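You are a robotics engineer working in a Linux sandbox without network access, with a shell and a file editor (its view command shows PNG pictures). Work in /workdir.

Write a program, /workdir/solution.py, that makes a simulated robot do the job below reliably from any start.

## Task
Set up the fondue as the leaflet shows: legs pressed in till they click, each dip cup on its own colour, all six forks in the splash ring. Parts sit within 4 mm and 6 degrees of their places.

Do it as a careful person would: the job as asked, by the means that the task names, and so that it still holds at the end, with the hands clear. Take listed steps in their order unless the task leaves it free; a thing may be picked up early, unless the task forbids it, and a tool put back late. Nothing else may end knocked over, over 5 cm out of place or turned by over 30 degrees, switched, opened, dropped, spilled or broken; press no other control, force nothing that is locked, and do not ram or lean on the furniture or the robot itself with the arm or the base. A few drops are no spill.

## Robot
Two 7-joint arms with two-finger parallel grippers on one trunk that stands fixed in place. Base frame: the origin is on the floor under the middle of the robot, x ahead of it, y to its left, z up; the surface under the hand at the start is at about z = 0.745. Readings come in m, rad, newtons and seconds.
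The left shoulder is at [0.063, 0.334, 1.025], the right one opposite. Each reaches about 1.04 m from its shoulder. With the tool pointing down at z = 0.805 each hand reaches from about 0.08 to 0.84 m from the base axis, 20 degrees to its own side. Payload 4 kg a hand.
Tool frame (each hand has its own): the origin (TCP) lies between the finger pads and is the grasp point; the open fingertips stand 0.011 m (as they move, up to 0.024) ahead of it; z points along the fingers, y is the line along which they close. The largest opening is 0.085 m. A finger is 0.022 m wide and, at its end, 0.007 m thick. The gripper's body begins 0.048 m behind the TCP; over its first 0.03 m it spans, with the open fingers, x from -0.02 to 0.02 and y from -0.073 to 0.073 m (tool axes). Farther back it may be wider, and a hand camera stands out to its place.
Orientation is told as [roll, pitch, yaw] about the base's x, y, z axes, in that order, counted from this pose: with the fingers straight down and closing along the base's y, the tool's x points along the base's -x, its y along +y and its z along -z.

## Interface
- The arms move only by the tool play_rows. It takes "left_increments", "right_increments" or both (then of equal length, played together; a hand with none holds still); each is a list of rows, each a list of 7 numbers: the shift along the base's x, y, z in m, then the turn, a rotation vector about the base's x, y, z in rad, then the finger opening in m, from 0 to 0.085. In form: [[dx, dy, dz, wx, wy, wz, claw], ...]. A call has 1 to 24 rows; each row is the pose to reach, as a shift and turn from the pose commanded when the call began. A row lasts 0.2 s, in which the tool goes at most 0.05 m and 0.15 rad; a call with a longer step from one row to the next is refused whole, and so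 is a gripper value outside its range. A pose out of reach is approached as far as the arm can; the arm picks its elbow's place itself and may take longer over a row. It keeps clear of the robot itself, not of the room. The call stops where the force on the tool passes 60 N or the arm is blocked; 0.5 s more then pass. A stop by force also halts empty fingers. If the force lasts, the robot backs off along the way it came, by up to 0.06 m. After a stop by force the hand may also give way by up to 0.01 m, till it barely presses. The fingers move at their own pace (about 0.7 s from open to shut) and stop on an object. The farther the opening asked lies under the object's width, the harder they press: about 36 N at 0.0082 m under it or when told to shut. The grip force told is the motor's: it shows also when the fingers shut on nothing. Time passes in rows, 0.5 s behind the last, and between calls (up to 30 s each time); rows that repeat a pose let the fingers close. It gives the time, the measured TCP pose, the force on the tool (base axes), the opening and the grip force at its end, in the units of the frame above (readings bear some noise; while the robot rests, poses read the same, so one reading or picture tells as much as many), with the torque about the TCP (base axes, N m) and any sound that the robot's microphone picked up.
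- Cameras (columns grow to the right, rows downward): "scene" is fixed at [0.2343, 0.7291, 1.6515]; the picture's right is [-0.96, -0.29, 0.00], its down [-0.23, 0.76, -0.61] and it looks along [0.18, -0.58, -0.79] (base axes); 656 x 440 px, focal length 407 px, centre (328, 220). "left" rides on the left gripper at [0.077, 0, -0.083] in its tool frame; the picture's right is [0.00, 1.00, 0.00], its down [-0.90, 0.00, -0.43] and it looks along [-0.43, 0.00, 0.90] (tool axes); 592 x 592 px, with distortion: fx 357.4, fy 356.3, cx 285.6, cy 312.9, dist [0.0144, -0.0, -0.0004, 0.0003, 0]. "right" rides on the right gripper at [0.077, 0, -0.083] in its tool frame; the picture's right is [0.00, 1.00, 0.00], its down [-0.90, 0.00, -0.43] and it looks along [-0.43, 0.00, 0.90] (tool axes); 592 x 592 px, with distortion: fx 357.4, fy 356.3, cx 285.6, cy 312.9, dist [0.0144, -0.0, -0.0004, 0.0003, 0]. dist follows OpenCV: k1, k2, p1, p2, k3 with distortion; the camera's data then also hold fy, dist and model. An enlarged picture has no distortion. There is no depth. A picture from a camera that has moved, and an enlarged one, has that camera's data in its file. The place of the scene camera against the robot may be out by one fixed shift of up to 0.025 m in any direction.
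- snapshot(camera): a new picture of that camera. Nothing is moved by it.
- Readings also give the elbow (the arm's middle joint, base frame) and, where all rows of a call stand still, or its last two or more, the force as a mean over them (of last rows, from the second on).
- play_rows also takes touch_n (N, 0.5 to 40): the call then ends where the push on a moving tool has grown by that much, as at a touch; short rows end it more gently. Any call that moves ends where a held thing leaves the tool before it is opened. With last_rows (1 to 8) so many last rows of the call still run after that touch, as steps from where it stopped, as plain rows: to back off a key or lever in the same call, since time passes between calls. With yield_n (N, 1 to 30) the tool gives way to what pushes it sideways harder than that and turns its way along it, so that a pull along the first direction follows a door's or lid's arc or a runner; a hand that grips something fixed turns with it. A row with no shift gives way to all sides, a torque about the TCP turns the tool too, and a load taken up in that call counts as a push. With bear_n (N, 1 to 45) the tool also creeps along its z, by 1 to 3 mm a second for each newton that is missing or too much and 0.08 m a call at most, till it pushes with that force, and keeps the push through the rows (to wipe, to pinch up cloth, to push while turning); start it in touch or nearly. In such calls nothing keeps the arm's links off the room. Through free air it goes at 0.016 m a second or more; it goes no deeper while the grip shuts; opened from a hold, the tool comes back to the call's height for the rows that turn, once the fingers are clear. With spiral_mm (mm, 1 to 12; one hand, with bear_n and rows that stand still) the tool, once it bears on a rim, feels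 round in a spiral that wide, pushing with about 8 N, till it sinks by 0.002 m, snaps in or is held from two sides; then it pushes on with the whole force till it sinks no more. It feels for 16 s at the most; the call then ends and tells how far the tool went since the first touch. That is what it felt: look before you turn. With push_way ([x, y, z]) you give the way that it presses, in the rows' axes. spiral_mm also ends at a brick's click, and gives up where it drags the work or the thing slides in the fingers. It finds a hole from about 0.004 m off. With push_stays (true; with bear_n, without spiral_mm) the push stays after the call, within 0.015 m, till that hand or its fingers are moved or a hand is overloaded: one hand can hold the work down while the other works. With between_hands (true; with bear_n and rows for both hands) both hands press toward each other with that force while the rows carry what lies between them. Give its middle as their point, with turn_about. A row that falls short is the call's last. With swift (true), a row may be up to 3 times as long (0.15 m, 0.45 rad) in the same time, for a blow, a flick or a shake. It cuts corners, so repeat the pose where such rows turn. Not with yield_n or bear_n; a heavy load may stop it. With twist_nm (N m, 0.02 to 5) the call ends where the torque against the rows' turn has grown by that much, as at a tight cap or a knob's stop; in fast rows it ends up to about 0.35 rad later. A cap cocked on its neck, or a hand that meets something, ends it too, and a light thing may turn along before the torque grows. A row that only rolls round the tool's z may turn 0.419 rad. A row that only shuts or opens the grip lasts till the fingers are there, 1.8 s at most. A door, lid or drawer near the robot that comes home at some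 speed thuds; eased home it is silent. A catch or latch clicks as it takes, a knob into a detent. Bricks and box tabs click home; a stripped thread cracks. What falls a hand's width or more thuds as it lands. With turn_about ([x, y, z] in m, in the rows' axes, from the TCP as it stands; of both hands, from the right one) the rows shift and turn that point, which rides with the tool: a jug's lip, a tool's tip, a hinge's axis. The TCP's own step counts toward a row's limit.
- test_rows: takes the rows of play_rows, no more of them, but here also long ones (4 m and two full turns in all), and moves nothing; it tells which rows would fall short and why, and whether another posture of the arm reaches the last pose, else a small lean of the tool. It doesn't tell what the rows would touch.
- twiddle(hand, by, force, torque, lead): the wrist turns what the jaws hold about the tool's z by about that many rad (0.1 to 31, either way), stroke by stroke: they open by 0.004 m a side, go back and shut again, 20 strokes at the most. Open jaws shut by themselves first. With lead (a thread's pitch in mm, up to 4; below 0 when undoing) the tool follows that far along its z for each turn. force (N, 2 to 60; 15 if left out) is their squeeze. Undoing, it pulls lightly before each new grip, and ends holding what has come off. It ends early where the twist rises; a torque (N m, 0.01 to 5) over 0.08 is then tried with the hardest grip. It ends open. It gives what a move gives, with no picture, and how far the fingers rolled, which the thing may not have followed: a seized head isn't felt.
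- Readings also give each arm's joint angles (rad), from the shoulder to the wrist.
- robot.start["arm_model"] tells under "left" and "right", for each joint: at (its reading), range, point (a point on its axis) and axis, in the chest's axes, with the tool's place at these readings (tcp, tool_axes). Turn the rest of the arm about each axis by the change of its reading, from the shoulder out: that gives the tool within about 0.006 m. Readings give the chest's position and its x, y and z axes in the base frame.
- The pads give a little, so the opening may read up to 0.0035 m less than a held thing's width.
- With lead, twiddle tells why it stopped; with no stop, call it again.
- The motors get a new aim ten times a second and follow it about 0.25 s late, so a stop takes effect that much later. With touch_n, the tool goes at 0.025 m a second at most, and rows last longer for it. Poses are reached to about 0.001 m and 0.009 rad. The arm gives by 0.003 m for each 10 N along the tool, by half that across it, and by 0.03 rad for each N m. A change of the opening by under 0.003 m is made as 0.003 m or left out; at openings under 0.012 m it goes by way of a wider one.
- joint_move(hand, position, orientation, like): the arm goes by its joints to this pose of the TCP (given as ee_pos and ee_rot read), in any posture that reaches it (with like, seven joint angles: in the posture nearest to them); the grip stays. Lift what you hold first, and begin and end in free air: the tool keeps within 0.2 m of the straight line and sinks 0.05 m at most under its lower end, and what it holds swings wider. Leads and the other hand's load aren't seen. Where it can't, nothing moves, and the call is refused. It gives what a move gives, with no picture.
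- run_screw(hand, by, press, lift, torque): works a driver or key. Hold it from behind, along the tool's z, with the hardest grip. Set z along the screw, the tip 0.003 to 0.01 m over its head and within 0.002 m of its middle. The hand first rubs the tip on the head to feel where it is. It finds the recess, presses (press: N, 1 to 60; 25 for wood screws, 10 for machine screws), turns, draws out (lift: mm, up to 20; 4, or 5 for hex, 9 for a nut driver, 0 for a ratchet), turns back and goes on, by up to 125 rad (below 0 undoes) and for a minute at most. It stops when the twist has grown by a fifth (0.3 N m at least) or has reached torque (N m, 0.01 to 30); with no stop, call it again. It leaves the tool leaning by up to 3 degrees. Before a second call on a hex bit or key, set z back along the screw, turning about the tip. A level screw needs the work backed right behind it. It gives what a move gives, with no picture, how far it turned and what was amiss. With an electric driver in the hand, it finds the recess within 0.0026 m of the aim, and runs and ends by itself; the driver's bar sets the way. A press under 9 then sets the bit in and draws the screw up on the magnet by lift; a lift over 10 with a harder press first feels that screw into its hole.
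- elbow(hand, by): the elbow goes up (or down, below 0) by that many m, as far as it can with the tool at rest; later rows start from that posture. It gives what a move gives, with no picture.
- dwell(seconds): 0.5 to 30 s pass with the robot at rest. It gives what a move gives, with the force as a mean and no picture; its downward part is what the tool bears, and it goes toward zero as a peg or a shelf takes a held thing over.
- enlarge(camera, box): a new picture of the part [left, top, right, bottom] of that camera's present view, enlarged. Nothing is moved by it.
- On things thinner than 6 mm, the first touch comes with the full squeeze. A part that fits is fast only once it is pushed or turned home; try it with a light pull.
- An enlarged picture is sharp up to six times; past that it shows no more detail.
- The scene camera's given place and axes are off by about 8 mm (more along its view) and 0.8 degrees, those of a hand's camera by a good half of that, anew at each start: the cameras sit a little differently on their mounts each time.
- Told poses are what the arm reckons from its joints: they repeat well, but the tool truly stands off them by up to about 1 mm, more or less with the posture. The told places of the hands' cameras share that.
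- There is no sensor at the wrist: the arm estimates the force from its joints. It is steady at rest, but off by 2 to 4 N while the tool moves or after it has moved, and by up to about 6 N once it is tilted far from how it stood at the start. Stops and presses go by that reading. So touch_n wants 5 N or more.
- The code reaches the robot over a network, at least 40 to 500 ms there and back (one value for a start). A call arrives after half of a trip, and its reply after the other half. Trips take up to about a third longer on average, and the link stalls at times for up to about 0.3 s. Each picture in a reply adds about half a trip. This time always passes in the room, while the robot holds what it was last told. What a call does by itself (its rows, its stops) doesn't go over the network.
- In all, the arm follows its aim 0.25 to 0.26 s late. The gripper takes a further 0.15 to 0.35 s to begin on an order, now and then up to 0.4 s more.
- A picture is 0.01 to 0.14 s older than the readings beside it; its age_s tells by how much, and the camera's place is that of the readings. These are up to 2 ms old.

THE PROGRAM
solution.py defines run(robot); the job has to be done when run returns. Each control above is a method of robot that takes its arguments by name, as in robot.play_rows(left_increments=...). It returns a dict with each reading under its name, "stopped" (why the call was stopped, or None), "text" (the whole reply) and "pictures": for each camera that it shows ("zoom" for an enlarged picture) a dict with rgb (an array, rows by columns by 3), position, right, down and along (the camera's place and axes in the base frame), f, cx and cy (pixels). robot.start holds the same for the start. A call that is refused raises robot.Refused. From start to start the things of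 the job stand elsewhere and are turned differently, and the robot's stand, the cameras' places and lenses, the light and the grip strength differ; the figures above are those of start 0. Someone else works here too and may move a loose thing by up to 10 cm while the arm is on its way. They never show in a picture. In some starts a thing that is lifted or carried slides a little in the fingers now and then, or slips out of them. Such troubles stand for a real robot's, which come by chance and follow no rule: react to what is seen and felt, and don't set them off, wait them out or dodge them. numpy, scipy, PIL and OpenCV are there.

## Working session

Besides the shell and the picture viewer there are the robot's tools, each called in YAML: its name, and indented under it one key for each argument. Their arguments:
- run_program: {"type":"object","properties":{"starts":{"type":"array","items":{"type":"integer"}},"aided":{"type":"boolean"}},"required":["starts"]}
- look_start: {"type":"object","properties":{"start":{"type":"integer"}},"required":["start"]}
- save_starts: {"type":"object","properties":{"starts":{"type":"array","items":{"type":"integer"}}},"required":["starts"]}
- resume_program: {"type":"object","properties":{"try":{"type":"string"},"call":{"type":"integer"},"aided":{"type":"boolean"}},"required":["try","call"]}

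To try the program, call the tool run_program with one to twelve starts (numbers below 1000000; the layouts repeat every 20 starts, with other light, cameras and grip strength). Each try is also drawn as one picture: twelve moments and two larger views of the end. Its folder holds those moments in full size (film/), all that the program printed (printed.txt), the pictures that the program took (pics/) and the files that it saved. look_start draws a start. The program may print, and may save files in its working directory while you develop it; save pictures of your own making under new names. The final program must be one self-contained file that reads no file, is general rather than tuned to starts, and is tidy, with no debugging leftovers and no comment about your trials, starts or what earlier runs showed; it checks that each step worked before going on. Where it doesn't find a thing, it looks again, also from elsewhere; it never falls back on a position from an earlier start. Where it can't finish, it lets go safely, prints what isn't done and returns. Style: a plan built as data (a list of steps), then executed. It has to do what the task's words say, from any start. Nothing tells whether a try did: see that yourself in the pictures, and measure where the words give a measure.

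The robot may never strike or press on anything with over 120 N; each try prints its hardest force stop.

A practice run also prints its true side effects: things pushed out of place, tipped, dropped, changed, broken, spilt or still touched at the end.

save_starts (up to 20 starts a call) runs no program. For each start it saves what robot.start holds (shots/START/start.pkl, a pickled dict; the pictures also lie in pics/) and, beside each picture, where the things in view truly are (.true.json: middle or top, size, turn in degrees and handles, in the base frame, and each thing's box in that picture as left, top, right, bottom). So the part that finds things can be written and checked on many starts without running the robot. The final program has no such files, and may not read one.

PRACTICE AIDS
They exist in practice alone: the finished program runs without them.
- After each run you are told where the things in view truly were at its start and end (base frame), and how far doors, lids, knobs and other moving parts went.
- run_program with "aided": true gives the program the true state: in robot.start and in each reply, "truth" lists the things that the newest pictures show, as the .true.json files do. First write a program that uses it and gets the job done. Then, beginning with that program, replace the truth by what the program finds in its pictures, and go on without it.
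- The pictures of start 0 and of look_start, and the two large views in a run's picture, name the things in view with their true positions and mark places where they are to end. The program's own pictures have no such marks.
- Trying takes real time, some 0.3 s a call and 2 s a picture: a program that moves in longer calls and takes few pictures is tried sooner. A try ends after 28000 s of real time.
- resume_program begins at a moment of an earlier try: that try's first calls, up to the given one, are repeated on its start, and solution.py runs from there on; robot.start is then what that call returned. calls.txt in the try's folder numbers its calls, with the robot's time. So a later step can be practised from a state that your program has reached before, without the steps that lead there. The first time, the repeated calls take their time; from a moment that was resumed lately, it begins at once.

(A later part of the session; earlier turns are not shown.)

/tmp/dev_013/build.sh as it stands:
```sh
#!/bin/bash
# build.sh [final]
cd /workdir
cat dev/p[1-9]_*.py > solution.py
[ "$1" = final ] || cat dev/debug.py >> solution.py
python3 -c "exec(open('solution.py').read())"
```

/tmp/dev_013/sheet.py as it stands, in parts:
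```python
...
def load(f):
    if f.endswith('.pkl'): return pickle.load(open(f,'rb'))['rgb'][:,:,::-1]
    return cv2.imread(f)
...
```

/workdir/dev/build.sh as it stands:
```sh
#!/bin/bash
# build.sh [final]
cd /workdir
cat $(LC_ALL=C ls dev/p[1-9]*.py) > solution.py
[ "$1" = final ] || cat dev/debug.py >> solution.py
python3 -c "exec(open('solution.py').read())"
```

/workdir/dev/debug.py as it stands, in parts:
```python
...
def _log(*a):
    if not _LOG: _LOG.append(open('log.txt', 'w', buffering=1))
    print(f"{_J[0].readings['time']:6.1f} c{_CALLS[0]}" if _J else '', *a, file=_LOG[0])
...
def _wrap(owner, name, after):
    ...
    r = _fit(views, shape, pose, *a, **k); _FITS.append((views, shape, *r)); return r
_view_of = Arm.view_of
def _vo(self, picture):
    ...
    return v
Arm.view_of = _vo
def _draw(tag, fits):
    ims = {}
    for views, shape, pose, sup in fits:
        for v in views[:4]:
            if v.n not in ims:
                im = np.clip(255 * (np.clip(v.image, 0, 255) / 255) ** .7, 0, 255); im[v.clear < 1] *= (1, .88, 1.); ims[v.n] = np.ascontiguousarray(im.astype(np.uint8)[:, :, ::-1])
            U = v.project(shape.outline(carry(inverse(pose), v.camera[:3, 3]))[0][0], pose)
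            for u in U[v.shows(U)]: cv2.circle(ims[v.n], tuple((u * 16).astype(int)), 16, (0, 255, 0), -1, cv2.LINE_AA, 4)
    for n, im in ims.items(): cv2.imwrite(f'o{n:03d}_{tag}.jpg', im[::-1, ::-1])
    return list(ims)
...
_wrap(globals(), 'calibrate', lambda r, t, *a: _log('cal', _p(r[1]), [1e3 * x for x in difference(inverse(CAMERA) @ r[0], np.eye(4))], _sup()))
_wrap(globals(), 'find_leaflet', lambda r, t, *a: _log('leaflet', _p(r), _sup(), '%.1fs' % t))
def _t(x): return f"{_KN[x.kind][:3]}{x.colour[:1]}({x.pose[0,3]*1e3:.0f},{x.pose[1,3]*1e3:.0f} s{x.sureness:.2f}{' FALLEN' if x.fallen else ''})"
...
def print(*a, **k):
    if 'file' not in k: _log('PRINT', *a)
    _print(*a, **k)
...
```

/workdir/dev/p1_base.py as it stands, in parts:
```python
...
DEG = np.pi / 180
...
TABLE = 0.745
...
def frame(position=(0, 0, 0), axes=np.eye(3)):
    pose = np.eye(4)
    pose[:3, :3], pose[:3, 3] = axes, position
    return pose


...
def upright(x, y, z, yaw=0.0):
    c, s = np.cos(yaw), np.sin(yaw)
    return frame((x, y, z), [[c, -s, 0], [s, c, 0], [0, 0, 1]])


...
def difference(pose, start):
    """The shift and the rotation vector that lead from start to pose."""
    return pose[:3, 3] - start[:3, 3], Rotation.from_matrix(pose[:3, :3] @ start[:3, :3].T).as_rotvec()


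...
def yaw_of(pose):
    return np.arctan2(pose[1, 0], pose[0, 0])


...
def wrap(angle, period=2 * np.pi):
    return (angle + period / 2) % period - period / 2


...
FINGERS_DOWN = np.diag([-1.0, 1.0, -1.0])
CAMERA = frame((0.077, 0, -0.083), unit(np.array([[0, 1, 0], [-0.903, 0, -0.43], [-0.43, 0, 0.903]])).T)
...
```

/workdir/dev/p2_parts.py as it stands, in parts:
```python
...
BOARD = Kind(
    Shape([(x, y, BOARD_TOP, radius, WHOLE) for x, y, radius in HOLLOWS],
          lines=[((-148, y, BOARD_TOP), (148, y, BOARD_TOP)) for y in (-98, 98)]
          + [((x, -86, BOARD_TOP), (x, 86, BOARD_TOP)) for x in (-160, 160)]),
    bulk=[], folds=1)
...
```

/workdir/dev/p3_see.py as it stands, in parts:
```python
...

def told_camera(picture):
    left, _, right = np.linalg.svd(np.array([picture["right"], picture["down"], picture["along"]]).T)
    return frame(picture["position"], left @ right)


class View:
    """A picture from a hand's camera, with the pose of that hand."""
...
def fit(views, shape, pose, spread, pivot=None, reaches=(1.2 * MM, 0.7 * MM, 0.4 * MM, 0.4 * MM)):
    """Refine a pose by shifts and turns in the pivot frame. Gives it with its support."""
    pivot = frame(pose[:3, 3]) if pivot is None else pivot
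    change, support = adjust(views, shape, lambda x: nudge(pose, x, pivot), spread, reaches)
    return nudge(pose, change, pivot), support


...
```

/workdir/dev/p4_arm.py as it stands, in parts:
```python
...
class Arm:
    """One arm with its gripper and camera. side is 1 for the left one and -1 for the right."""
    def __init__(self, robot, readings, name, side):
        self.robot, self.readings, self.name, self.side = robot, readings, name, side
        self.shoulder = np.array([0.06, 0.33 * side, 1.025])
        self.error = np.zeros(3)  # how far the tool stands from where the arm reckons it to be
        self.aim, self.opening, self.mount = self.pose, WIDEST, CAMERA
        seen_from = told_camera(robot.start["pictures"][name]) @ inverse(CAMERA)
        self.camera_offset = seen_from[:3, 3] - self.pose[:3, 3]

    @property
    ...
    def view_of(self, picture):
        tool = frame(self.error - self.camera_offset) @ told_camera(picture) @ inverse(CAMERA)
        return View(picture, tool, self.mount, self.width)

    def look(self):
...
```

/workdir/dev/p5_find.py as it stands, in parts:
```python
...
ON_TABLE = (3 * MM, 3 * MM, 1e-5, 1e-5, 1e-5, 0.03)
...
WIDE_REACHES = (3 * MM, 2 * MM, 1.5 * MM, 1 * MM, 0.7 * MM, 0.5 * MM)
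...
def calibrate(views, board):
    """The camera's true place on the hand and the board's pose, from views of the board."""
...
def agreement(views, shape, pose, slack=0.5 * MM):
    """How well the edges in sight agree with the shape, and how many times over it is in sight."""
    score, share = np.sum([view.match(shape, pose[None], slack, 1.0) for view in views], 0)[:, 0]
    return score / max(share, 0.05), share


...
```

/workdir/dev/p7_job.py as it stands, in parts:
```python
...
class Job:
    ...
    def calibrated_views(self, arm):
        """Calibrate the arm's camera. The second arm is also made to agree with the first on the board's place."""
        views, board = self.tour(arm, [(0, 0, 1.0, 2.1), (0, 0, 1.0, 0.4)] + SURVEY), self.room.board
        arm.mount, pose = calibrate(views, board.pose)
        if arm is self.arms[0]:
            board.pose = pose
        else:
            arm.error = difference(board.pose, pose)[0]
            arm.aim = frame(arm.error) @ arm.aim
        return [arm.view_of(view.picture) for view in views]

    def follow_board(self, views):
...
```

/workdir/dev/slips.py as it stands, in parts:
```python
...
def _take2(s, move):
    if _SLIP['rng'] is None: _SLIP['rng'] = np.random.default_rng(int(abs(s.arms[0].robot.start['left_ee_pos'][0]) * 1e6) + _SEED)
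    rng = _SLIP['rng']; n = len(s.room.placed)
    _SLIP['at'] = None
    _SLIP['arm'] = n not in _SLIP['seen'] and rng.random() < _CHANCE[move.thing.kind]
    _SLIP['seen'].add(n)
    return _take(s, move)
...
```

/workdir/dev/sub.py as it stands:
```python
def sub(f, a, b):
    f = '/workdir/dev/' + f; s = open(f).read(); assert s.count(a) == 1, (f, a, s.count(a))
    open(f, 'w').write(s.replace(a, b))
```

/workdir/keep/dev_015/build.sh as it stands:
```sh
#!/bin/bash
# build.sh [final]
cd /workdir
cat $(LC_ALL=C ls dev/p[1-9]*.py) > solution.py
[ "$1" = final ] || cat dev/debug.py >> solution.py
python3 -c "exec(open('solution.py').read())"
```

```bash
cd /workdir; cat > dev/told.py <<'EOF'
import pickle, sys
exec(''.join(open(f'dev/{f}.py').read() for f in ('p1_base','p2_parts','p3_see','p4_arm','p5_find')))
np.set_printoptions(suppress=True, precision=2, linewidth=200)
def rd(r,n): return frame(r[n+'_ee_pos'], Rotation.from_euler('xyz', r[n+'_ee_rot']).as_matrix()@FINGERS_DOWN)
for run in sys.argv[1:]:
    data,start,pics=pickle.load(open(f'runs/{run}/told.pkl','rb'))
    print(run, list(data[0]['reply'].keys())); print(data[0]['reply']['text'][:800]); print(data[0]['pic'])
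    for n in ('left','right'):
        rows=[(start,start,pics[n])]+[(d['before'],d['reply'],d['pic']) for d in data if d['name']==n]
        for b,r,p in rows:
            T=rd(b,n); C=told_camera(p); M=inverse(T)@C
            S=C@inverse(CAMERA)
            d,w=difference(S,T)
            r2=(np.array(r[n+'_ee_pos'])-T[:3,3])*1e3 if n+'_ee_pos' in r else None
            print(n[0], T[:3,3]*1e3,'yaw %4.0f'%(yaw_of(T)/DEG),'base',d*1e3,'tool',T[:3,:3].T@d*1e3,'rot tool',T[:3,:3].T@w/DEG, 'reply',r2)
EOF
python3 dev/told.py 018_start7 018_start24
```

```text
018_start7 ['stopped', 'text', 'taken', 'truth']
taken
{'position': array([0.34, 0.13, 1.16]), 'right': array([ 0.13,  0.99, -0.  ]), 'down': array([ 0.9 , -0.11,  0.43]), 'along': array([ 0.43, -0.06, -0.9 ]), 'f': 357.4, 'cx': 285.6, 'cy': 312.9, 'fy': 356.3, 'dist': array([ 0.01, -0.  , -0.  ,  0.  ,  0.  ]), 'model': 'radial', 'age_s': 0.089}
l [ 371.3   58.9 1144.9] yaw  180 base [-1.16  1.82 -1.86] tool [1.16 1.82 1.86] rot tool [-0.01 -0.03  0.07] reply [0. 0. 0.]
l [ 420.1  119.9 1079.5] yaw  173 base [-1.08  1.38 -0.92] tool [1.25 1.23 0.92] rot tool [ 0.12 -0.06 -0.04] reply None
l [ 477.9  -50.5 1000.2] yaw -102 base [-0.26  1.48 -1.5 ] tool [-1.39  0.56  1.5 ] rot tool [-0.03  0.04  0.05] reply None
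l [477.5 -50.  999.8] yaw  160 base [-1.03  2.12 -1.35] tool [1.68 1.65 1.34] rot tool [ 0.12 -0.04  0.02] reply None
l [ 437.7   30.1 1080. ] yaw  164 base [-1.27  2.06 -1.91] tool [1.78 1.65 1.9 ] rot tool [-0.06  0.05  0.1 ] reply None
l [ 629.8   39.1 1059.3] yaw  176 base [-1.4   1.47 -1.47] tool [1.5  1.36 1.48] rot tool [ 0.08 -0.06  0.09] reply None
l [ 677.8  249.  1069.4] yaw -165 base [-0.84  1.28 -1.97] tool [0.46 1.47 1.97] rot tool [-0.02 -0.02  0.08] reply None
l [ 477.8  278.8 1099.8] yaw -164 base [-1.06  1.35 -1.55] tool [0.65 1.6  1.54] rot tool [-0.02  0.01  0.11] reply None
l [482.5 -58.4 950.1] yaw  109 base [-0.6   2.04 -1.76] tool [2.12 0.08 1.76] rot tool [ 0.01 -0.07  0.11] reply None
l [483.  -58.7 950.3] yaw  160 base [-0.91  1.94 -1.85] tool [1.51 1.53 1.84] rot tool [-0.    0.    0.04] reply None
l [482.8 -58.7 950. ] yaw -143 base [-0.92  1.41 -1.69] tool [-0.13  1.68  1.69] rot tool [0.02 0.03 0.08] reply None
l [482.6 -58.7 950. ] yaw  -85 base [ 0.13  1.08 -1.74] tool [-1.06 -0.23  1.74] rot tool [ 0.03 -0.01  0.06] reply None
l [482.7 -58.7 949.9] yaw  -28 base [ 0.63  1.57 -1.74] tool [-0.17 -1.68  1.73] rot tool [-0.07 -0.05  0.15] reply None
l [483.1 -58.7 950. ] yaw   29 base [ 0.75  2.34 -1.78] tool [ 1.81 -1.67  1.78] rot tool [-0.01 -0.05  0.01] reply None
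l [ 532.5 -158.5  919.8] yaw  157 base [-0.64  2.   -1.92] tool [1.36 1.59 1.92] rot tool [-0.05 -0.1   0.08] reply None
l [ 532.8 -158.4  920.1] yaw  -31 base [ 0.81  1.16 -1.85] tool [ 0.1  -1.41  1.85] rot tool [ 0.01 -0.04  0.02] reply None
r [ 444.3 -365.6 1121.7] yaw -180 base [ 1.13  0.39 -4.28] tool [-1.13  0.39  4.28] rot tool [-0.03 -0.09  0.12] reply [0. 0. 0.]
r [483.  -58.7 999.7] yaw   92 base [-1.15 -1.47 -3.95] tool [-1.43 -1.23  3.95] rot tool [ 0.07 -0.07  0.07] reply None
r [483.4 -58.8 999.9] yaw -170 base [ 0.96  0.67 -3.99] tool [-1.05  0.5   3.99] rot tool [-0.02 -0.04  0.13] reply None
r [ 443.  -139.1 1080.1] yaw -176 base [ 1.16  1.04 -4.12] tool [-1.22  0.97  4.12] rot tool [ 0.06 -0.02  0.05] reply None
r [ 652.6 -138.7 1059.7] yaw  175 base [ 1.05  0.58 -4.08] tool [-1.    0.65  4.08] rot tool [ 0.05 -0.02  0.06] reply None
r [ 682.6 -359.1 1069.9] yaw  154 base [ 0.93 -0.52 -4.3 ] tool [-1.06 -0.08  4.3 ] rot tool [ 0.05 -0.07 -0.04] reply None
r [ 482.7 -388.3 1100.5] yaw  149 base [ 0.84 -0.67 -4.54] tool [-1.05 -0.13  4.54] rot tool [ 0.03 -0.01  0.03] reply None
r [479.7 -59.2 950.1] yaw -119 base [ 0.45  2.01 -4.34] tool [-2.    0.57  4.33] rot tool [-0.06 -0.05  0.06] reply None
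r [479.7 -58.9 949.7] yaw -170 base [ 1.01  0.9  -4.4 ] tool [-1.15  0.69  4.4 ] rot tool [ 0.05 -0.    0.07] reply None
r [480.2 -59.  949.5] yaw  133 base [ 0.41 -1.09 -4.16] tool [-1.09 -0.43  4.15] rot tool [ 0.01 -0.07  0.06] reply None
r [480.2 -58.8 949.8] yaw   75 base [-1.54 -1.35 -4.32] tool [-1.7  -1.13  4.32] rot tool [ 0.03 -0.1   0.  ] reply None
r [479.8 -58.6 949.6] yaw   18 base [-2.84 -0.45 -4.29] tool [-2.83 -0.44  4.29] rot tool [-0.01  0.03  0.03] reply None
r [480.2 -58.5 949.8] yaw  -39 base [-2.45  1.82 -4.1 ] tool [-3.04  0.15  4.11] rot tool [-0.   -0.03  0.13] reply None
r [530.   41.2 919.6] yaw -165 base [ 0.87  0.89 -4.38] tool [-1.08  0.64  4.38] rot tool [ 0.04 -0.05  0.07] reply None
r [530.   40.8 920.3] yaw   23 base [-2.36 -0.1  -4.25] tool [-2.19 -0.85  4.26] rot tool [-0.01  0.05 -0.02] reply None
018_start24 ['stopped', 'text', 'taken', 'truth']
taken
{'position': array([0.34, 0.13, 1.16]), 'right': array([0.13, 0.99, 0.  ]), 'down': array([ 0.9 , -0.12,  0.43]), 'along': array([ 0.42, -0.05, -0.9 ]), 'f': 357.4, 'cx': 285.6, 'cy': 312.9, 'fy': 356.3, 'dist': array([ 0.01, -0.  , -0.  ,  0.  ,  0.  ]), 'model': 'radial', 'age_s': 0.033}
l [ 489.7  234.5 1070.8] yaw  180 base [-0.66  2.14 -1.64] tool [0.65 2.14 1.64] rot tool [-0.05  0.06  0.1 ] reply [0. 0. 0.]
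l [ 420.4  119.5 1080.4] yaw  172 base [-0.52  2.4  -1.69] tool [0.82 2.31 1.7 ] rot tool [ 0.03  0.03 -0.04] reply None
l [ 458.4   95.9 1000.1] yaw  -90 base [-0.28  2.36 -1.65] tool [-2.36  0.29  1.65] rot tool [-0.14  0.    0.02] reply None
l [ 458.7   95.8 1000.6] yaw  172 base [-0.36  2.18 -1.67] tool [0.65 2.12 1.66] rot tool [-0.02  0.09  0.02] reply None
l [ 418.9  176.2 1079.8] yaw  180 base [-0.67  1.74 -1.06] tool [0.68 1.73 1.06] rot tool [-0.14  0.16  0.09] reply None
l [ 628.5  176.2 1059.2] yaw -172 base [-0.6   1.91 -0.98] tool [0.34 1.97 0.99] rot tool [-0.02  0.06  0.05] reply None
l [ 658.6  396.  1070.4] yaw -151 base [-0.39  2.21 -1.52] tool [-0.74  2.12  1.51] rot tool [-0.09  0.01  0.11] reply None
l [ 459.   425.9 1100.1] yaw -144 base [-0.61  2.42 -1.69] tool [-0.94  2.31  1.69] rot tool [-0.05  0.07  0.1 ] reply None
l [ 377.9  209.2 1080.2] yaw -155 base [-0.49  2.26 -1.6 ] tool [-0.51  2.26  1.61] rot tool [-0.09  0.08  0.06] reply None
l [ 587.7  209.5 1060. ] yaw -147 base [-0.3   2.05 -1.68] tool [-0.87  1.88  1.68] rot tool [-0.09  0.04  0.09] reply None
l [ 618.2  429.8 1070.7] yaw -124 base [-1.18  2.14 -3.32] tool [-1.12  2.17  3.32] rot tool [-0.17  0.05  0.1 ] reply None
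l [ 417.5  459.7 1100.2] yaw -114 base [-0.04  1.61 -1.78] tool [-1.45  0.71  1.78] rot tool [-0.12  0.04  0.08] reply None
l [457.9 100.4 950.3] yaw  121 base [-0.52  1.89 -1.63] tool [1.89 0.53 1.63] rot tool [0.05 0.14 0.1 ] reply None
l [457.8 100.  949.8] yaw  173 base [-0.47  1.93 -1.55] tool [0.71 1.87 1.54] rot tool [-0.01  0.04  0.02] reply None
l [458.4 100.2 949.8] yaw -130 base [-0.28  2.09 -1.53] tool [-1.42  1.55  1.53] rot tool [-0.07  0.02  0.07] reply None
l [458.1  99.9 950. ] yaw  -73 base [-0.67  2.3  -1.47] tool [-2.39 -0.06  1.47] rot tool [-0.1  -0.06  0.03] reply None
l [458.3 100.4 950. ] yaw  -15 base [-0.6   2.2  -1.47] tool [-1.16 -1.96  1.47] rot tool [ 0.02 -0.06  0.09] reply None
l [457.9 100.  949.8] yaw   42 base [-0.64  2.22 -1.32] tool [ 1.01 -2.09  1.31] rot tool [ 0.11 -0.02  0.02] reply None
l [508.4   0.2 920. ] yaw  167 base [-0.5   2.43 -1.33] tool [1.03 2.25 1.33] rot tool [0.02 0.07 0.06] reply None
l [508.   -0.1 919.7] yaw  -22 base [-0.82  2.39 -1.09] tool [-1.64 -1.92  1.09] rot tool [ 0.04 -0.12  0.04] reply None
r [ 427.5 -170.2 1142.8] yaw  180 base [-2.13  0.14 -1.33] tool [2.13 0.14 1.32] rot tool [-0.01  0.14  0.06] reply [0. 0. 0.]
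r [457.8  99.5 999.7] yaw  107 base [-1.5   0.9  -0.94] tool [ 1.3  -1.16  0.94] rot tool [0.02 0.07 0.04] reply None
r [ 458.    99.9 1000.1] yaw -156 base [-1.89  0.07 -1.45] tool [1.7  0.84 1.45] rot tool [-0.1   0.02  0.13] reply None
r [ 417.9   19.  1080.2] yaw -159 base [-1.64  0.24 -1.65] tool [1.43 0.82 1.65] rot tool [-0.05  0.11 -0.03] reply None
r [ 602.5    3.6 1059.4] yaw -171 base [-2.01  0.45 -1.27] tool [1.92 0.75 1.27] rot tool [-0.04  0.01  0.02] reply None
r [ 658.4 -199.3 1070.1] yaw  169 base [-2.02  0.69 -1.7 ] tool [2.11 0.29 1.71] rot tool [ 0.01  0.04 -0.01] reply None
r [ 458.  -230.7 1100. ] yaw  171 base [-2.02  0.49 -1.32] tool [2.07 0.17 1.32] rot tool [-0.02  0.04 -0.  ] reply None
r [ 380.    -9.7 1079.7] yaw  179 base [-1.81  0.38 -1.09] tool [1.81 0.36 1.09] rot tool [-0.14  0.03  0.05] reply None
r [ 590.    -9.9 1060.3] yaw  165 base [-1.77  0.98 -1.51] tool [1.95 0.5  1.51] rot tool [-0.02  0.04 -0.02] reply None
r [ 620.3 -230.1 1070.3] yaw  144 base [-1.87  1.2  -1.35] tool [ 2.22 -0.12  1.36] rot tool [ 0.11 -0.   -0.02] reply None
r [ 420.  -259.3 1099.7] yaw  145 base [-1.61  0.9  -1.27] tool [ 1.84 -0.17  1.27] rot tool [0.03 0.09 0.07] reply None
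r [460.9 100.3 949.9] yaw -104 base [-1.33 -0.01 -0.82] tool [0.34 1.29 0.82] rot tool [-0.13 -0.02 -0.01] reply None
r [460.9 100.2 949.8] yaw -156 base [-2.    0.31 -1.29] tool [1.7  1.1  1.29] rot tool [-0.11  0.03  0.09] reply None
r [461.2  99.9 950.1] yaw  147 base [-2.1   0.9  -1.38] tool [ 2.25 -0.38  1.38] rot tool [0.03 0.06 0.09] reply None
r [460.8  99.8 950.1] yaw   90 base [-1.42  1.25 -1.25] tool [ 1.24 -1.42  1.25] rot tool [ 0.14 -0.04  0.08] reply None
r [460.5  99.8 949.9] yaw   33 base [-0.63  1.2  -0.73] tool [ 0.12 -1.35  0.74] rot tool [ 0.15 -0.06  0.11] reply None
r [460.6  99.8 950.1] yaw  -25 base [-0.51  0.43 -0.95] tool [-0.64 -0.18  0.94] rot tool [-0.03 -0.15  0.06] reply None
r [511.  199.6 919.7] yaw -153 base [-1.78  0.37 -1.34] tool [1.42 1.13 1.34] rot tool [-0.12  0.07  0.11] reply None
r [511.1 199.7 919.9] yaw   35 base [-0.65  1.11 -1.34] tool [ 0.1  -1.29  1.34] rot tool [ 0.1  -0.05  0.05] reply None
```

```bash
cd /workdir; cat > dev/told2.py <<'EOF'
import pickle, sys, json, glob
exec(''.join(open(f'dev/{f}.py').read() for f in ('p1_base','p2_parts','p3_see','p4_arm','p5_find')))
np.set_printoptions(suppress=True, precision=2, linewidth=200)
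def rd(r,n): return frame(r[n+'_ee_pos'], Rotation.from_euler('xyz', r[n+'_ee_rot']).as_matrix()@FINGERS_DOWN)
for run in sys.argv[1:]:
    data,start,pics=pickle.load(open(f'runs/{run}/told.pkl','rb'))
    print(run, repr(data[3]['before']['left_ee_pos']), repr(data[3]['before']['left_ee_rot']), data[3]['pic']['position'].tolist(), data[3]['pic']['right'].tolist())
    b=[t for t in start['truth'] if 'board' in str(t)][0]; print(b)
    board=upright(*b['middle'][:2],TABLE,[v for k,v in b.items() if 'turn' in k][0]*DEG)
    for n in ('left','right'):
        D=[d for d in data if d['name']==n]
        P=[]
        for d in D:
            pic,tool,mount,w=pickle.load(open(f"runs/{run}/v{d['n']:03d}.pkl",'rb'))
            pic['rgb']=cv2.imdecode(pic['rgb'],1); P.append((pic,w))
        R=[rd(d['before'],n) for d in D]; S=[told_camera(d['pic'])@inverse(CAMERA) for d in D]
        A=np.vstack([np.hstack([np.eye(3),r[:3,:3]]) for r in R]+[0.05*np.eye(6)[3:]]); y=np.concatenate([s[:3,3]-r[:3,3] for s,r in zip(S,R)]+[np.zeros(3)])
        x=np.linalg.lstsq(A,y,rcond=None)[0]; print(n,'b,t',x*1e3,'res',np.std(A@x-y)*1e3)
        opts={'raw':R,'told':[frame(-x[:3])@s@frame(-x[3:]) for s in S],'mix':[frame(r[:3,3],s[:3,:3]) for r,s in zip(R,S)]}
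        for name,T in opts.items():
            views=[View(p,t,CAMERA,w) for (p,w),t in zip(P,T)]
            mount,pose=calibrate(views,board)
            offs=[]
            for (p,w),t in zip(P,T):
                v=View(p,t,mount,w)
                if agreement([v],BOARD.shape,pose)[1]>0.4:
                    q,s=fit([v],BOARD.shape,pose,ON_TABLE,reaches=WIDE_REACHES)
                    if s>.5: offs.append([*(q-pose)[:2,3]*1e3, wrap(yaw_of(q)-yaw_of(pose))/DEG])
            offs=np.array(offs)
            print('  ',name,'board-true',(pose-board)[:2,3]*1e3,'mount',difference(inverse(CAMERA)@mount,np.eye(4))[0]*1e3,'n',len(offs),'scatter',offs.std(0),'max',np.abs(offs).max(0))
EOF
python3 dev/told2.py 018_start7 018_start24
```

```text
018_start7 [0.4377, 0.0301, 1.08] [-0.002, -0.002, -0.271] [0.3622, 0.053, 1.161] [0.2693, 0.9631, -0.001]
{'name': 'fondue board', 'centre': [0.482, -0.059, 0.755], 'size': [0.32, 0.196, 0.021], 'yaw': -94.0, 'tilt': 0, 'foot_top_z': [0.745, 0.766]}Traceback (most recent call last):
  File "/workdir/dev/told2.py", line 9, in <module>
    board=upright(*b['middle'][:2],TABLE,[v for k,v in b.items() if 'turn' in k][0]*DEG)
                   ~^^^^^^^^^^
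KeyError: 'middle'
```

```bash
cd /workdir; sed -i "s/b\['middle'\]\[:2\],TABLE,\[v for k,v in b.items() if 'turn' in k\]\[0\]\*DEG/b['centre'][:2],TABLE,b['yaw']*DEG/" dev/told2.py; python3 dev/told2.py 018_start7 018_start24
```

```text
018_start7 [0.4377, 0.0301, 1.08] [-0.002, -0.002, -0.271] [0.3622, 0.053, 1.161] [0.2693, 0.9631, -0.001]
{'name': 'fondue board', 'centre': [0.482, -0.059, 0.755], 'size': [0.32, 0.196, 0.021], 'yaw': -94.0, 'tilt': 0, 'foot_top_z': [0.745, 0.766]}
left b,t [-0.17  1.76 -2.43  0.82 -0.13 -0.76] res 0.23154518428846008
   raw board-true [-0.17  0.31] mount [-2.95  5.65  1.79] n 14 scatter [0.36 0.32 0.05] max [1.02 0.85 0.12]
   told board-true [-0.17  0.21] mount [-3.88  5.53  1.62] n 14 scatter [0.11 0.22 0.02] max [0.24 0.36 0.04]
   mix board-true [-0.2   0.18] mount [-3.32  5.65  1.77] n 14 scatter [0.18 0.13 0.02] max [0.42 0.32 0.03]
right b,t [-0.88  0.49 -3.98 -1.96 -0.04  0.25] res 0.17497226077932737
   raw board-true [0.04 0.36] mount [  1.4   -4.53 -10.19] n 13 scatter [0.21 0.19 0.04] max [0.49 0.32 0.08]
   told board-true [-0.01  0.28] mount [  1.51  -4.11 -10.23] n 13 scatter [0.11 0.15 0.02] max [0.21 0.3  0.03]
   mix board-true [0.01 0.31] mount [  1.27  -4.37 -10.24] n 13 scatter [0.14 0.23 0.02] max [0.27 0.6  0.05]
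018_start24 [0.4189, 0.1762, 1.0798] [0.0, -0.002, -0.007] [0.3413, 0.1784, 1.1618] [0.0086, 1.0, 0.0024]
{'name': 'fondue board', 'centre': [0.459, 0.1, 0.755], 'size': [0.32, 0.196, 0.021], 'yaw': -86.0, 'tilt': 0, 'foot_top_z': [0.745, 0.766]}
left b,t [-0.57  2.16  0.28 -0.07 -0.07  1.86] res 0.3177422609355477
   raw board-true [-0.74 -0.62] mount [ 2.48  0.01 -9.16] n 16 scatter [0.21 0.22 0.04] max [0.46 0.4  0.1 ]
   told board-true [-1.03 -0.43] mount [ 2.61 -0.49 -9.09] n 16 scatter [0.16 0.18 0.02] max [0.39 0.39 0.05]
   mix board-true [-1.04 -0.47] mount [ 2.68 -0.29 -9.2 ] n 16 scatter [0.17 0.2  0.03] max [0.36 0.53 0.06]
right b,t [-1.23  0.62 -0.07  0.69 -0.1   1.18] res 0.18092609901649012
   raw board-true [ 1.17 -0.82] mount [-2.87  5.25  0.6 ] n 15 scatter [0.21 0.2  0.06] max [0.51 0.5  0.15]
   told board-true [ 0.75 -0.62] mount [-2.87  5.37  0.64] n 15 scatter [0.13 0.16 0.03] max [0.23 0.34 0.05]
   mix board-true [ 0.78 -0.61] mount [-2.77  5.27  0.55] n 15 scatter [0.12 0.13 0.03] max [0.29 0.24 0.06]
```

```bash
cd /workdir; ls shots | head -50 | tr '\n' ' '; cat > /tmp/t.py <<'EOF'
import pickle, glob
exec(''.join(open(f'dev/{f}.py').read() for f in ('p1_base','p2_parts','p3_see')))
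np.set_printoptions(suppress=True, precision=2, linewidth=200)
def rd(r,n): return frame(r[n+'_ee_pos'], Rotation.from_euler('xyz', r[n+'_ee_rot']).as_matrix()@FINGERS_DOWN)
W=[]
for f in sorted(glob.glob('shots/*/start.pkl')):
    s=pickle.load(open(f,'rb')); o=[]
    for n in ('left','right'):
        T=rd(s,n); S=told_camera(s['pictures'][n])@inverse(CAMERA); d,w=difference(S,T); W.append(T[:3,:3].T@w/DEG)
        o+=[T[:3,:3].T@d*1e3,W[-1]]
    print(f,*o)
print(np.mean(W,0),np.std(W,0))
EOF
python3 /tmp/t.py
```

```text
0 1 10 11 12 13 14 15 16 17 18 19 2 3 4 5 6 7 8 9 shots/0/start.pkl [-0.8  -1.75  1.39] [-0. -0. -0.] [-1.02 -0.36  0.89] [0.05 0.02 0.04]
shots/1/start.pkl [-1.55 -1.32  1.45] [ 0.11  0.03 -0.07] [-0.96  0.17  0.84] [0.11 0.03 0.02]
shots/10/start.pkl [-1.6  -1.69  1.4 ] [ 0.06 -0.   -0.07] [-1.35  0.02  0.56] [-0.01  0.01 -0.01]
shots/11/start.pkl [-0.2  -1.67  1.1 ] [-0.01  0.    0.11] [-0.71 -0.42  0.49] [-0.1  -0.01  0.05]
shots/12/start.pkl [1.16 1.26 1.25] [-0.04  0.08  0.07] [ 0.7  -0.28  0.8 ] [ 0.01  0.   -0.02]
shots/13/start.pkl [ 0.01 -1.73  1.1 ] [0.03 0.   0.01] [-0.74 -0.74  0.87] [0.03 0.01 0.  ]
shots/14/start.pkl [ 1.09 -2.3   1.59] [ 0.07 -0.    0.08] [-0.45 -1.39  1.04] [ 0.03 -0.01 -0.01]
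shots/15/start.pkl [-1.66 -0.75  1.24] [ 0.04 -0.04  0.04] [-0.56  0.33  0.75] [ 0.   -0.04 -0.03]
shots/16/start.pkl [-1.07  1.72  1.14] [ 0.04  0.07 -0.01] [0.1  0.87 0.6 ] [ 0.04 -0.   -0.02]
shots/17/start.pkl [ 0.93 -1.82  1.73] [-0.01  0.06  0.02] [-0.42 -1.09  0.88] [-0.04 -0.02  0.08]
shots/18/start.pkl [ 2.15 -0.1   1.65] [-0.08 -0.04  0.06] [ 0.52 -0.72  0.33] [-0.05 -0.01  0.04]
shots/19/start.pkl [-2.38 -0.61  2.62] [0.02 0.01 0.03] [-1.13  0.63  0.86] [0.04 0.05 0.02]
shots/2/start.pkl [0.22 1.28 1.12] [-0.01  0.02 -0.01] [0.67 0.2  0.47] [-0.03 -0.02 -0.05]
shots/3/start.pkl [1.8  0.85 1.51] [ 0.08 -0.07  0.07] [ 0.48 -0.59  0.99] [-0.03 -0.04  0.14]
shots/4/start.pkl [0.34 1.99 1.45] [ 0.02 -0.11  0.1 ] [0.89 0.36 0.71] [ 0.08 -0.14 -0.01]
shots/5/start.pkl [ 0.27 -2.12  1.56] [-0.03  0.05 -0.03] [-0.65 -0.64  1.15] [-0.02  0.03  0.04]
shots/6/start.pkl [-0.53  2.13  1.49] [ 0.03  0.03 -0.01] [0.43 1.04 0.93] [0.01 0.02 0.01]
shots/7/start.pkl [1.16 1.82 1.86] [-0.01 -0.03  0.07] [-1.13  0.39  4.28] [-0.03 -0.09  0.12]
shots/8/start.pkl [0.21 2.04 1.71] [-0.02 -0.07 -0.04] [0.76 0.31 0.56] [0.04 0.01 0.07]
shots/9/start.pkl [-0.39 -2.12  1.62] [-0.01  0.05  0.01] [-1.16 -0.72  1.05] [ 0.02  0.07 -0.08]
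[ 0.01 -0.    0.02] [0.05 0.05 0.05]
```

```bash
cd /workdir; cat > /tmp/e.py <<'EOF'
import sys; sys.path.insert(0,'dev')
from sub import sub
sub('p4_arm.py','''        seen_from = told_camera(robot.start["pictures"][name]) @ inverse(CAMERA)
        self.camera_offset = seen_from[:3, 3] - self.pose[:3, 3]
''','')
sub('p4_arm.py','''        tool = frame(self.error - self.camera_offset) @ told_camera(picture) @ inverse(CAMERA)
        return View(picture, tool, self.mount, self.width)
''','''        """The hand's place is told best by the arm, its axes by the picture."""
        left, _, right = np.linalg.svd(np.array([picture["right"], picture["down"], picture["along"]]).T)
        return View(picture, frame(self.pose[:3, 3], left @ right @ CAMERA[:3, :3].T), self.mount, self.width)
''')
sub('p3_see.py','''def told_camera(picture):
    left, _, right = np.linalg.svd(np.array([picture["right"], picture["down"], picture["along"]]).T)
    return frame(picture["position"], left @ right)


''','')
sub('p7_job.py','''        return [arm.view_of(view.picture) for view in views]
''','''        return [View(view.picture, frame(arm.error) @ view.tool, arm.mount, arm.width) for view in views]
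''')
sub('debug.py','''Arm.view_of = _vo
''','''Arm.view_of = _vo
View.n = 0
''')
sub('debug.py','''_wrap(globals(), 'find_leaflet',''','''_wrap(Job, 'calibrated_views', lambda r, t, s, arm: _log('error', arm.error * 1e3))
_wrap(globals(), 'find_leaflet',''')
EOF
python3 /tmp/e.py; grep -n told_camera dev/*.py | grep -v "told2\?.py"; dev/build.sh; cat dev/stats2.py; cat dev/det.py | head -40
```

```text
dev/tv.py:6:    p=pickle.load(open(f,'rb')); c=told_camera(p); tool=c@inverse(CAMERA); tool[:3,3]=p['ee'][0]
import re,sys,glob,collections,numpy as np
np.set_printoptions(suppress=True,precision=2,linewidth=200)
D=collections.defaultdict(list)
for f in [g for r in sys.argv[1:] for g in sorted(glob.glob(f'runs/{r}_*/log.txt'))]:
    step=None; n=0
    for l in open(f):
        m=re.search(r'STEP (.*?) \d+\.\ds',l)
        if m: step=re.sub(r' \d|white |blue |green |yellow ','',m[1]); n=0
        if m and 'OPEN' in l: step='open'
        m=re.search(r'let go.*level (\S+)',l)
        if m: D['level',step].append((float(m[1]),f)); D['attempts',step].append((n,f))
        m=re.search(r'(inspect|INSPECT4|review) (\w+) \w* (\w+) sure (\S+) off \[(.*?)\](?: dyaw (\S+))?.*tilt (\S+)',l)
        if m:
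            D[m[1]+' sure',m[2]].append((float(m[4]),f)); D[m[1]+' off',m[2]].append((np.linalg.norm(np.array(m[5].split(),float)),f))
        m=re.search(r'load (\S+) (\S+) slid',l)
        if m: D['load',step].append((max(float(m[1]),float(m[2])),f)); n+=1
        m=re.search(r'locate (\w+) sure (\S+)',l)
        if m: D['locate',m[1]].append((float(m[2]),f))
for k in sorted(D):
    v=np.array([x for x,_ in D[k]]); o=np.argsort(v); nm=lambda i:D[k][i][1].split('/')[1].replace('_start','/')
    if len(sys.argv)>1 and not(k[0]=='attempts' and v.max()==1): print(f'{k[0]:13}{k[1]:16}{len(v):4}',np.percentile(v,[0,10,50,90,100]),nm(o[0]),nm(o[-1]))
import pickle,time,json,sys,glob; sys.path.insert(0,'dev')
for f in('p1_base','p2_parts','p3_see','p4_arm','p5_find','p5b_stray','p6_room'): exec(open(f'dev/{f}.py').read())
np.set_printoptions(suppress=True,precision=2,linewidth=200)
def truth(s):
    T={}
    for f in glob.glob(f'shots/{s%20}/pics/*.true.json'):
        for t in json.load(open(f))['things']: T[t['name'],tuple(t['centre'])]=t
    return list(T.values())
def views_of(f):
    d=pickle.load(open(f,'rb'))
    return [View(p,t,d[a]['mount'],.085) for a in d for p,t in d[a]['views']],d['left']['board']
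KN={'burner':BURNER,'reg':REGULATOR,'leg':LEG,'cup':CUP,'ring':POT_RING,'pot':POT,'splash':SPLASH_RING,'fork':FORK}
def near(T,p):
    t=min(T,key=lambda t:np.hypot(*(np.array(t['centre'][:2])-p[:2,3]))); return t['name'][:12],round(1e3*np.hypot(*(np.array(t['centre'][:2])-p[:2,3]))),t['yaw']
def lv(run,n):
    p,tool,mount,w=pickle.load(open(f'runs/{run}/v{n:03d}.pkl','rb')); p['rgb']=cv2.imdecode(p['rgb'],1); v=View(p,tool,mount,w); v.n=n; return v
def first(run): return [lv(run,n) for n in (*range(8,14),*range(20,26))]
def up(x,y,z,yaw=0): return upright(x*MM,y*MM,z*MM,yaw*DEG)
def pic(v,items=(),crop=None,size=592,gain=.65):
    """crop: world points to frame"""
    im=np.clip(255*(np.clip(v.image,0,255)/255)**gain,0,255); im[v.clear<1]*=(1,.88,1.); im=np.ascontiguousarray(im.astype(np.uint8)[:,:,::-1])
    lo,k=np.zeros(2),size/v.size[0]
    if crop is not None:
        U=v.project(crop); s=np.ptp(U,axis=0).max()+30; lo=(U.max(0)+U.min(0))/2-s/2; k=size/s
    im=cv2.warpAffine(im,np.array([[k,0,-k*lo[0]],[0,k,-k*lo[1]]]),(size,size),flags=cv2.INTER_CUBIC)
    for i,(s,p) in enumerate(items):
        U=v.project(s.outline(carry(inverse(p),v.camera[:3,3]))[0][0],p)
        for u in (U[v.shows(U)]-lo)*k: cv2.circle(im,tuple((u*16).astype(int)),14,[(0,255,0),(255,0,255),(255,255,0)][i%3],-1,cv2.LINE_AA,4)
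    return im
def save(ims,cols=3,size=592,out='/tmp/a.png'):
    import sheet; sheet.sheet(ims,out,cols,1,1,size)
```

```bash
cd /workdir; python3 - <<'EOF'
s=open('dev/debug.py').read()
a=s.index('_view_of = Arm.view_of'); b=s.index('def _draw')
s=s[:a]+'''_view_init = View.__init__
def _vi(v, picture, tool, mount, opening):
    _view_init(v, picture, tool, mount, opening); _N[0] += 1; v.n = _N[0]
    _os.makedirs('v', exist_ok=True)
    _pk.dump((dict(picture, rgb=cv2.imencode('.jpg', picture['rgb'], [cv2.IMWRITE_JPEG_QUALITY, 97, cv2.IMWRITE_JPEG_SAMPLING_FACTOR, cv2.IMWRITE_JPEG_SAMPLING_FACTOR_444])[1]), tool, mount, opening), open(f'v{v.n:03d}.pkl', 'wb'))
View.__init__ = _vi
'''+s[b:]
open('dev/debug.py','w').write(s)
EOF
dev/build.sh
```

```text
(no output)
```

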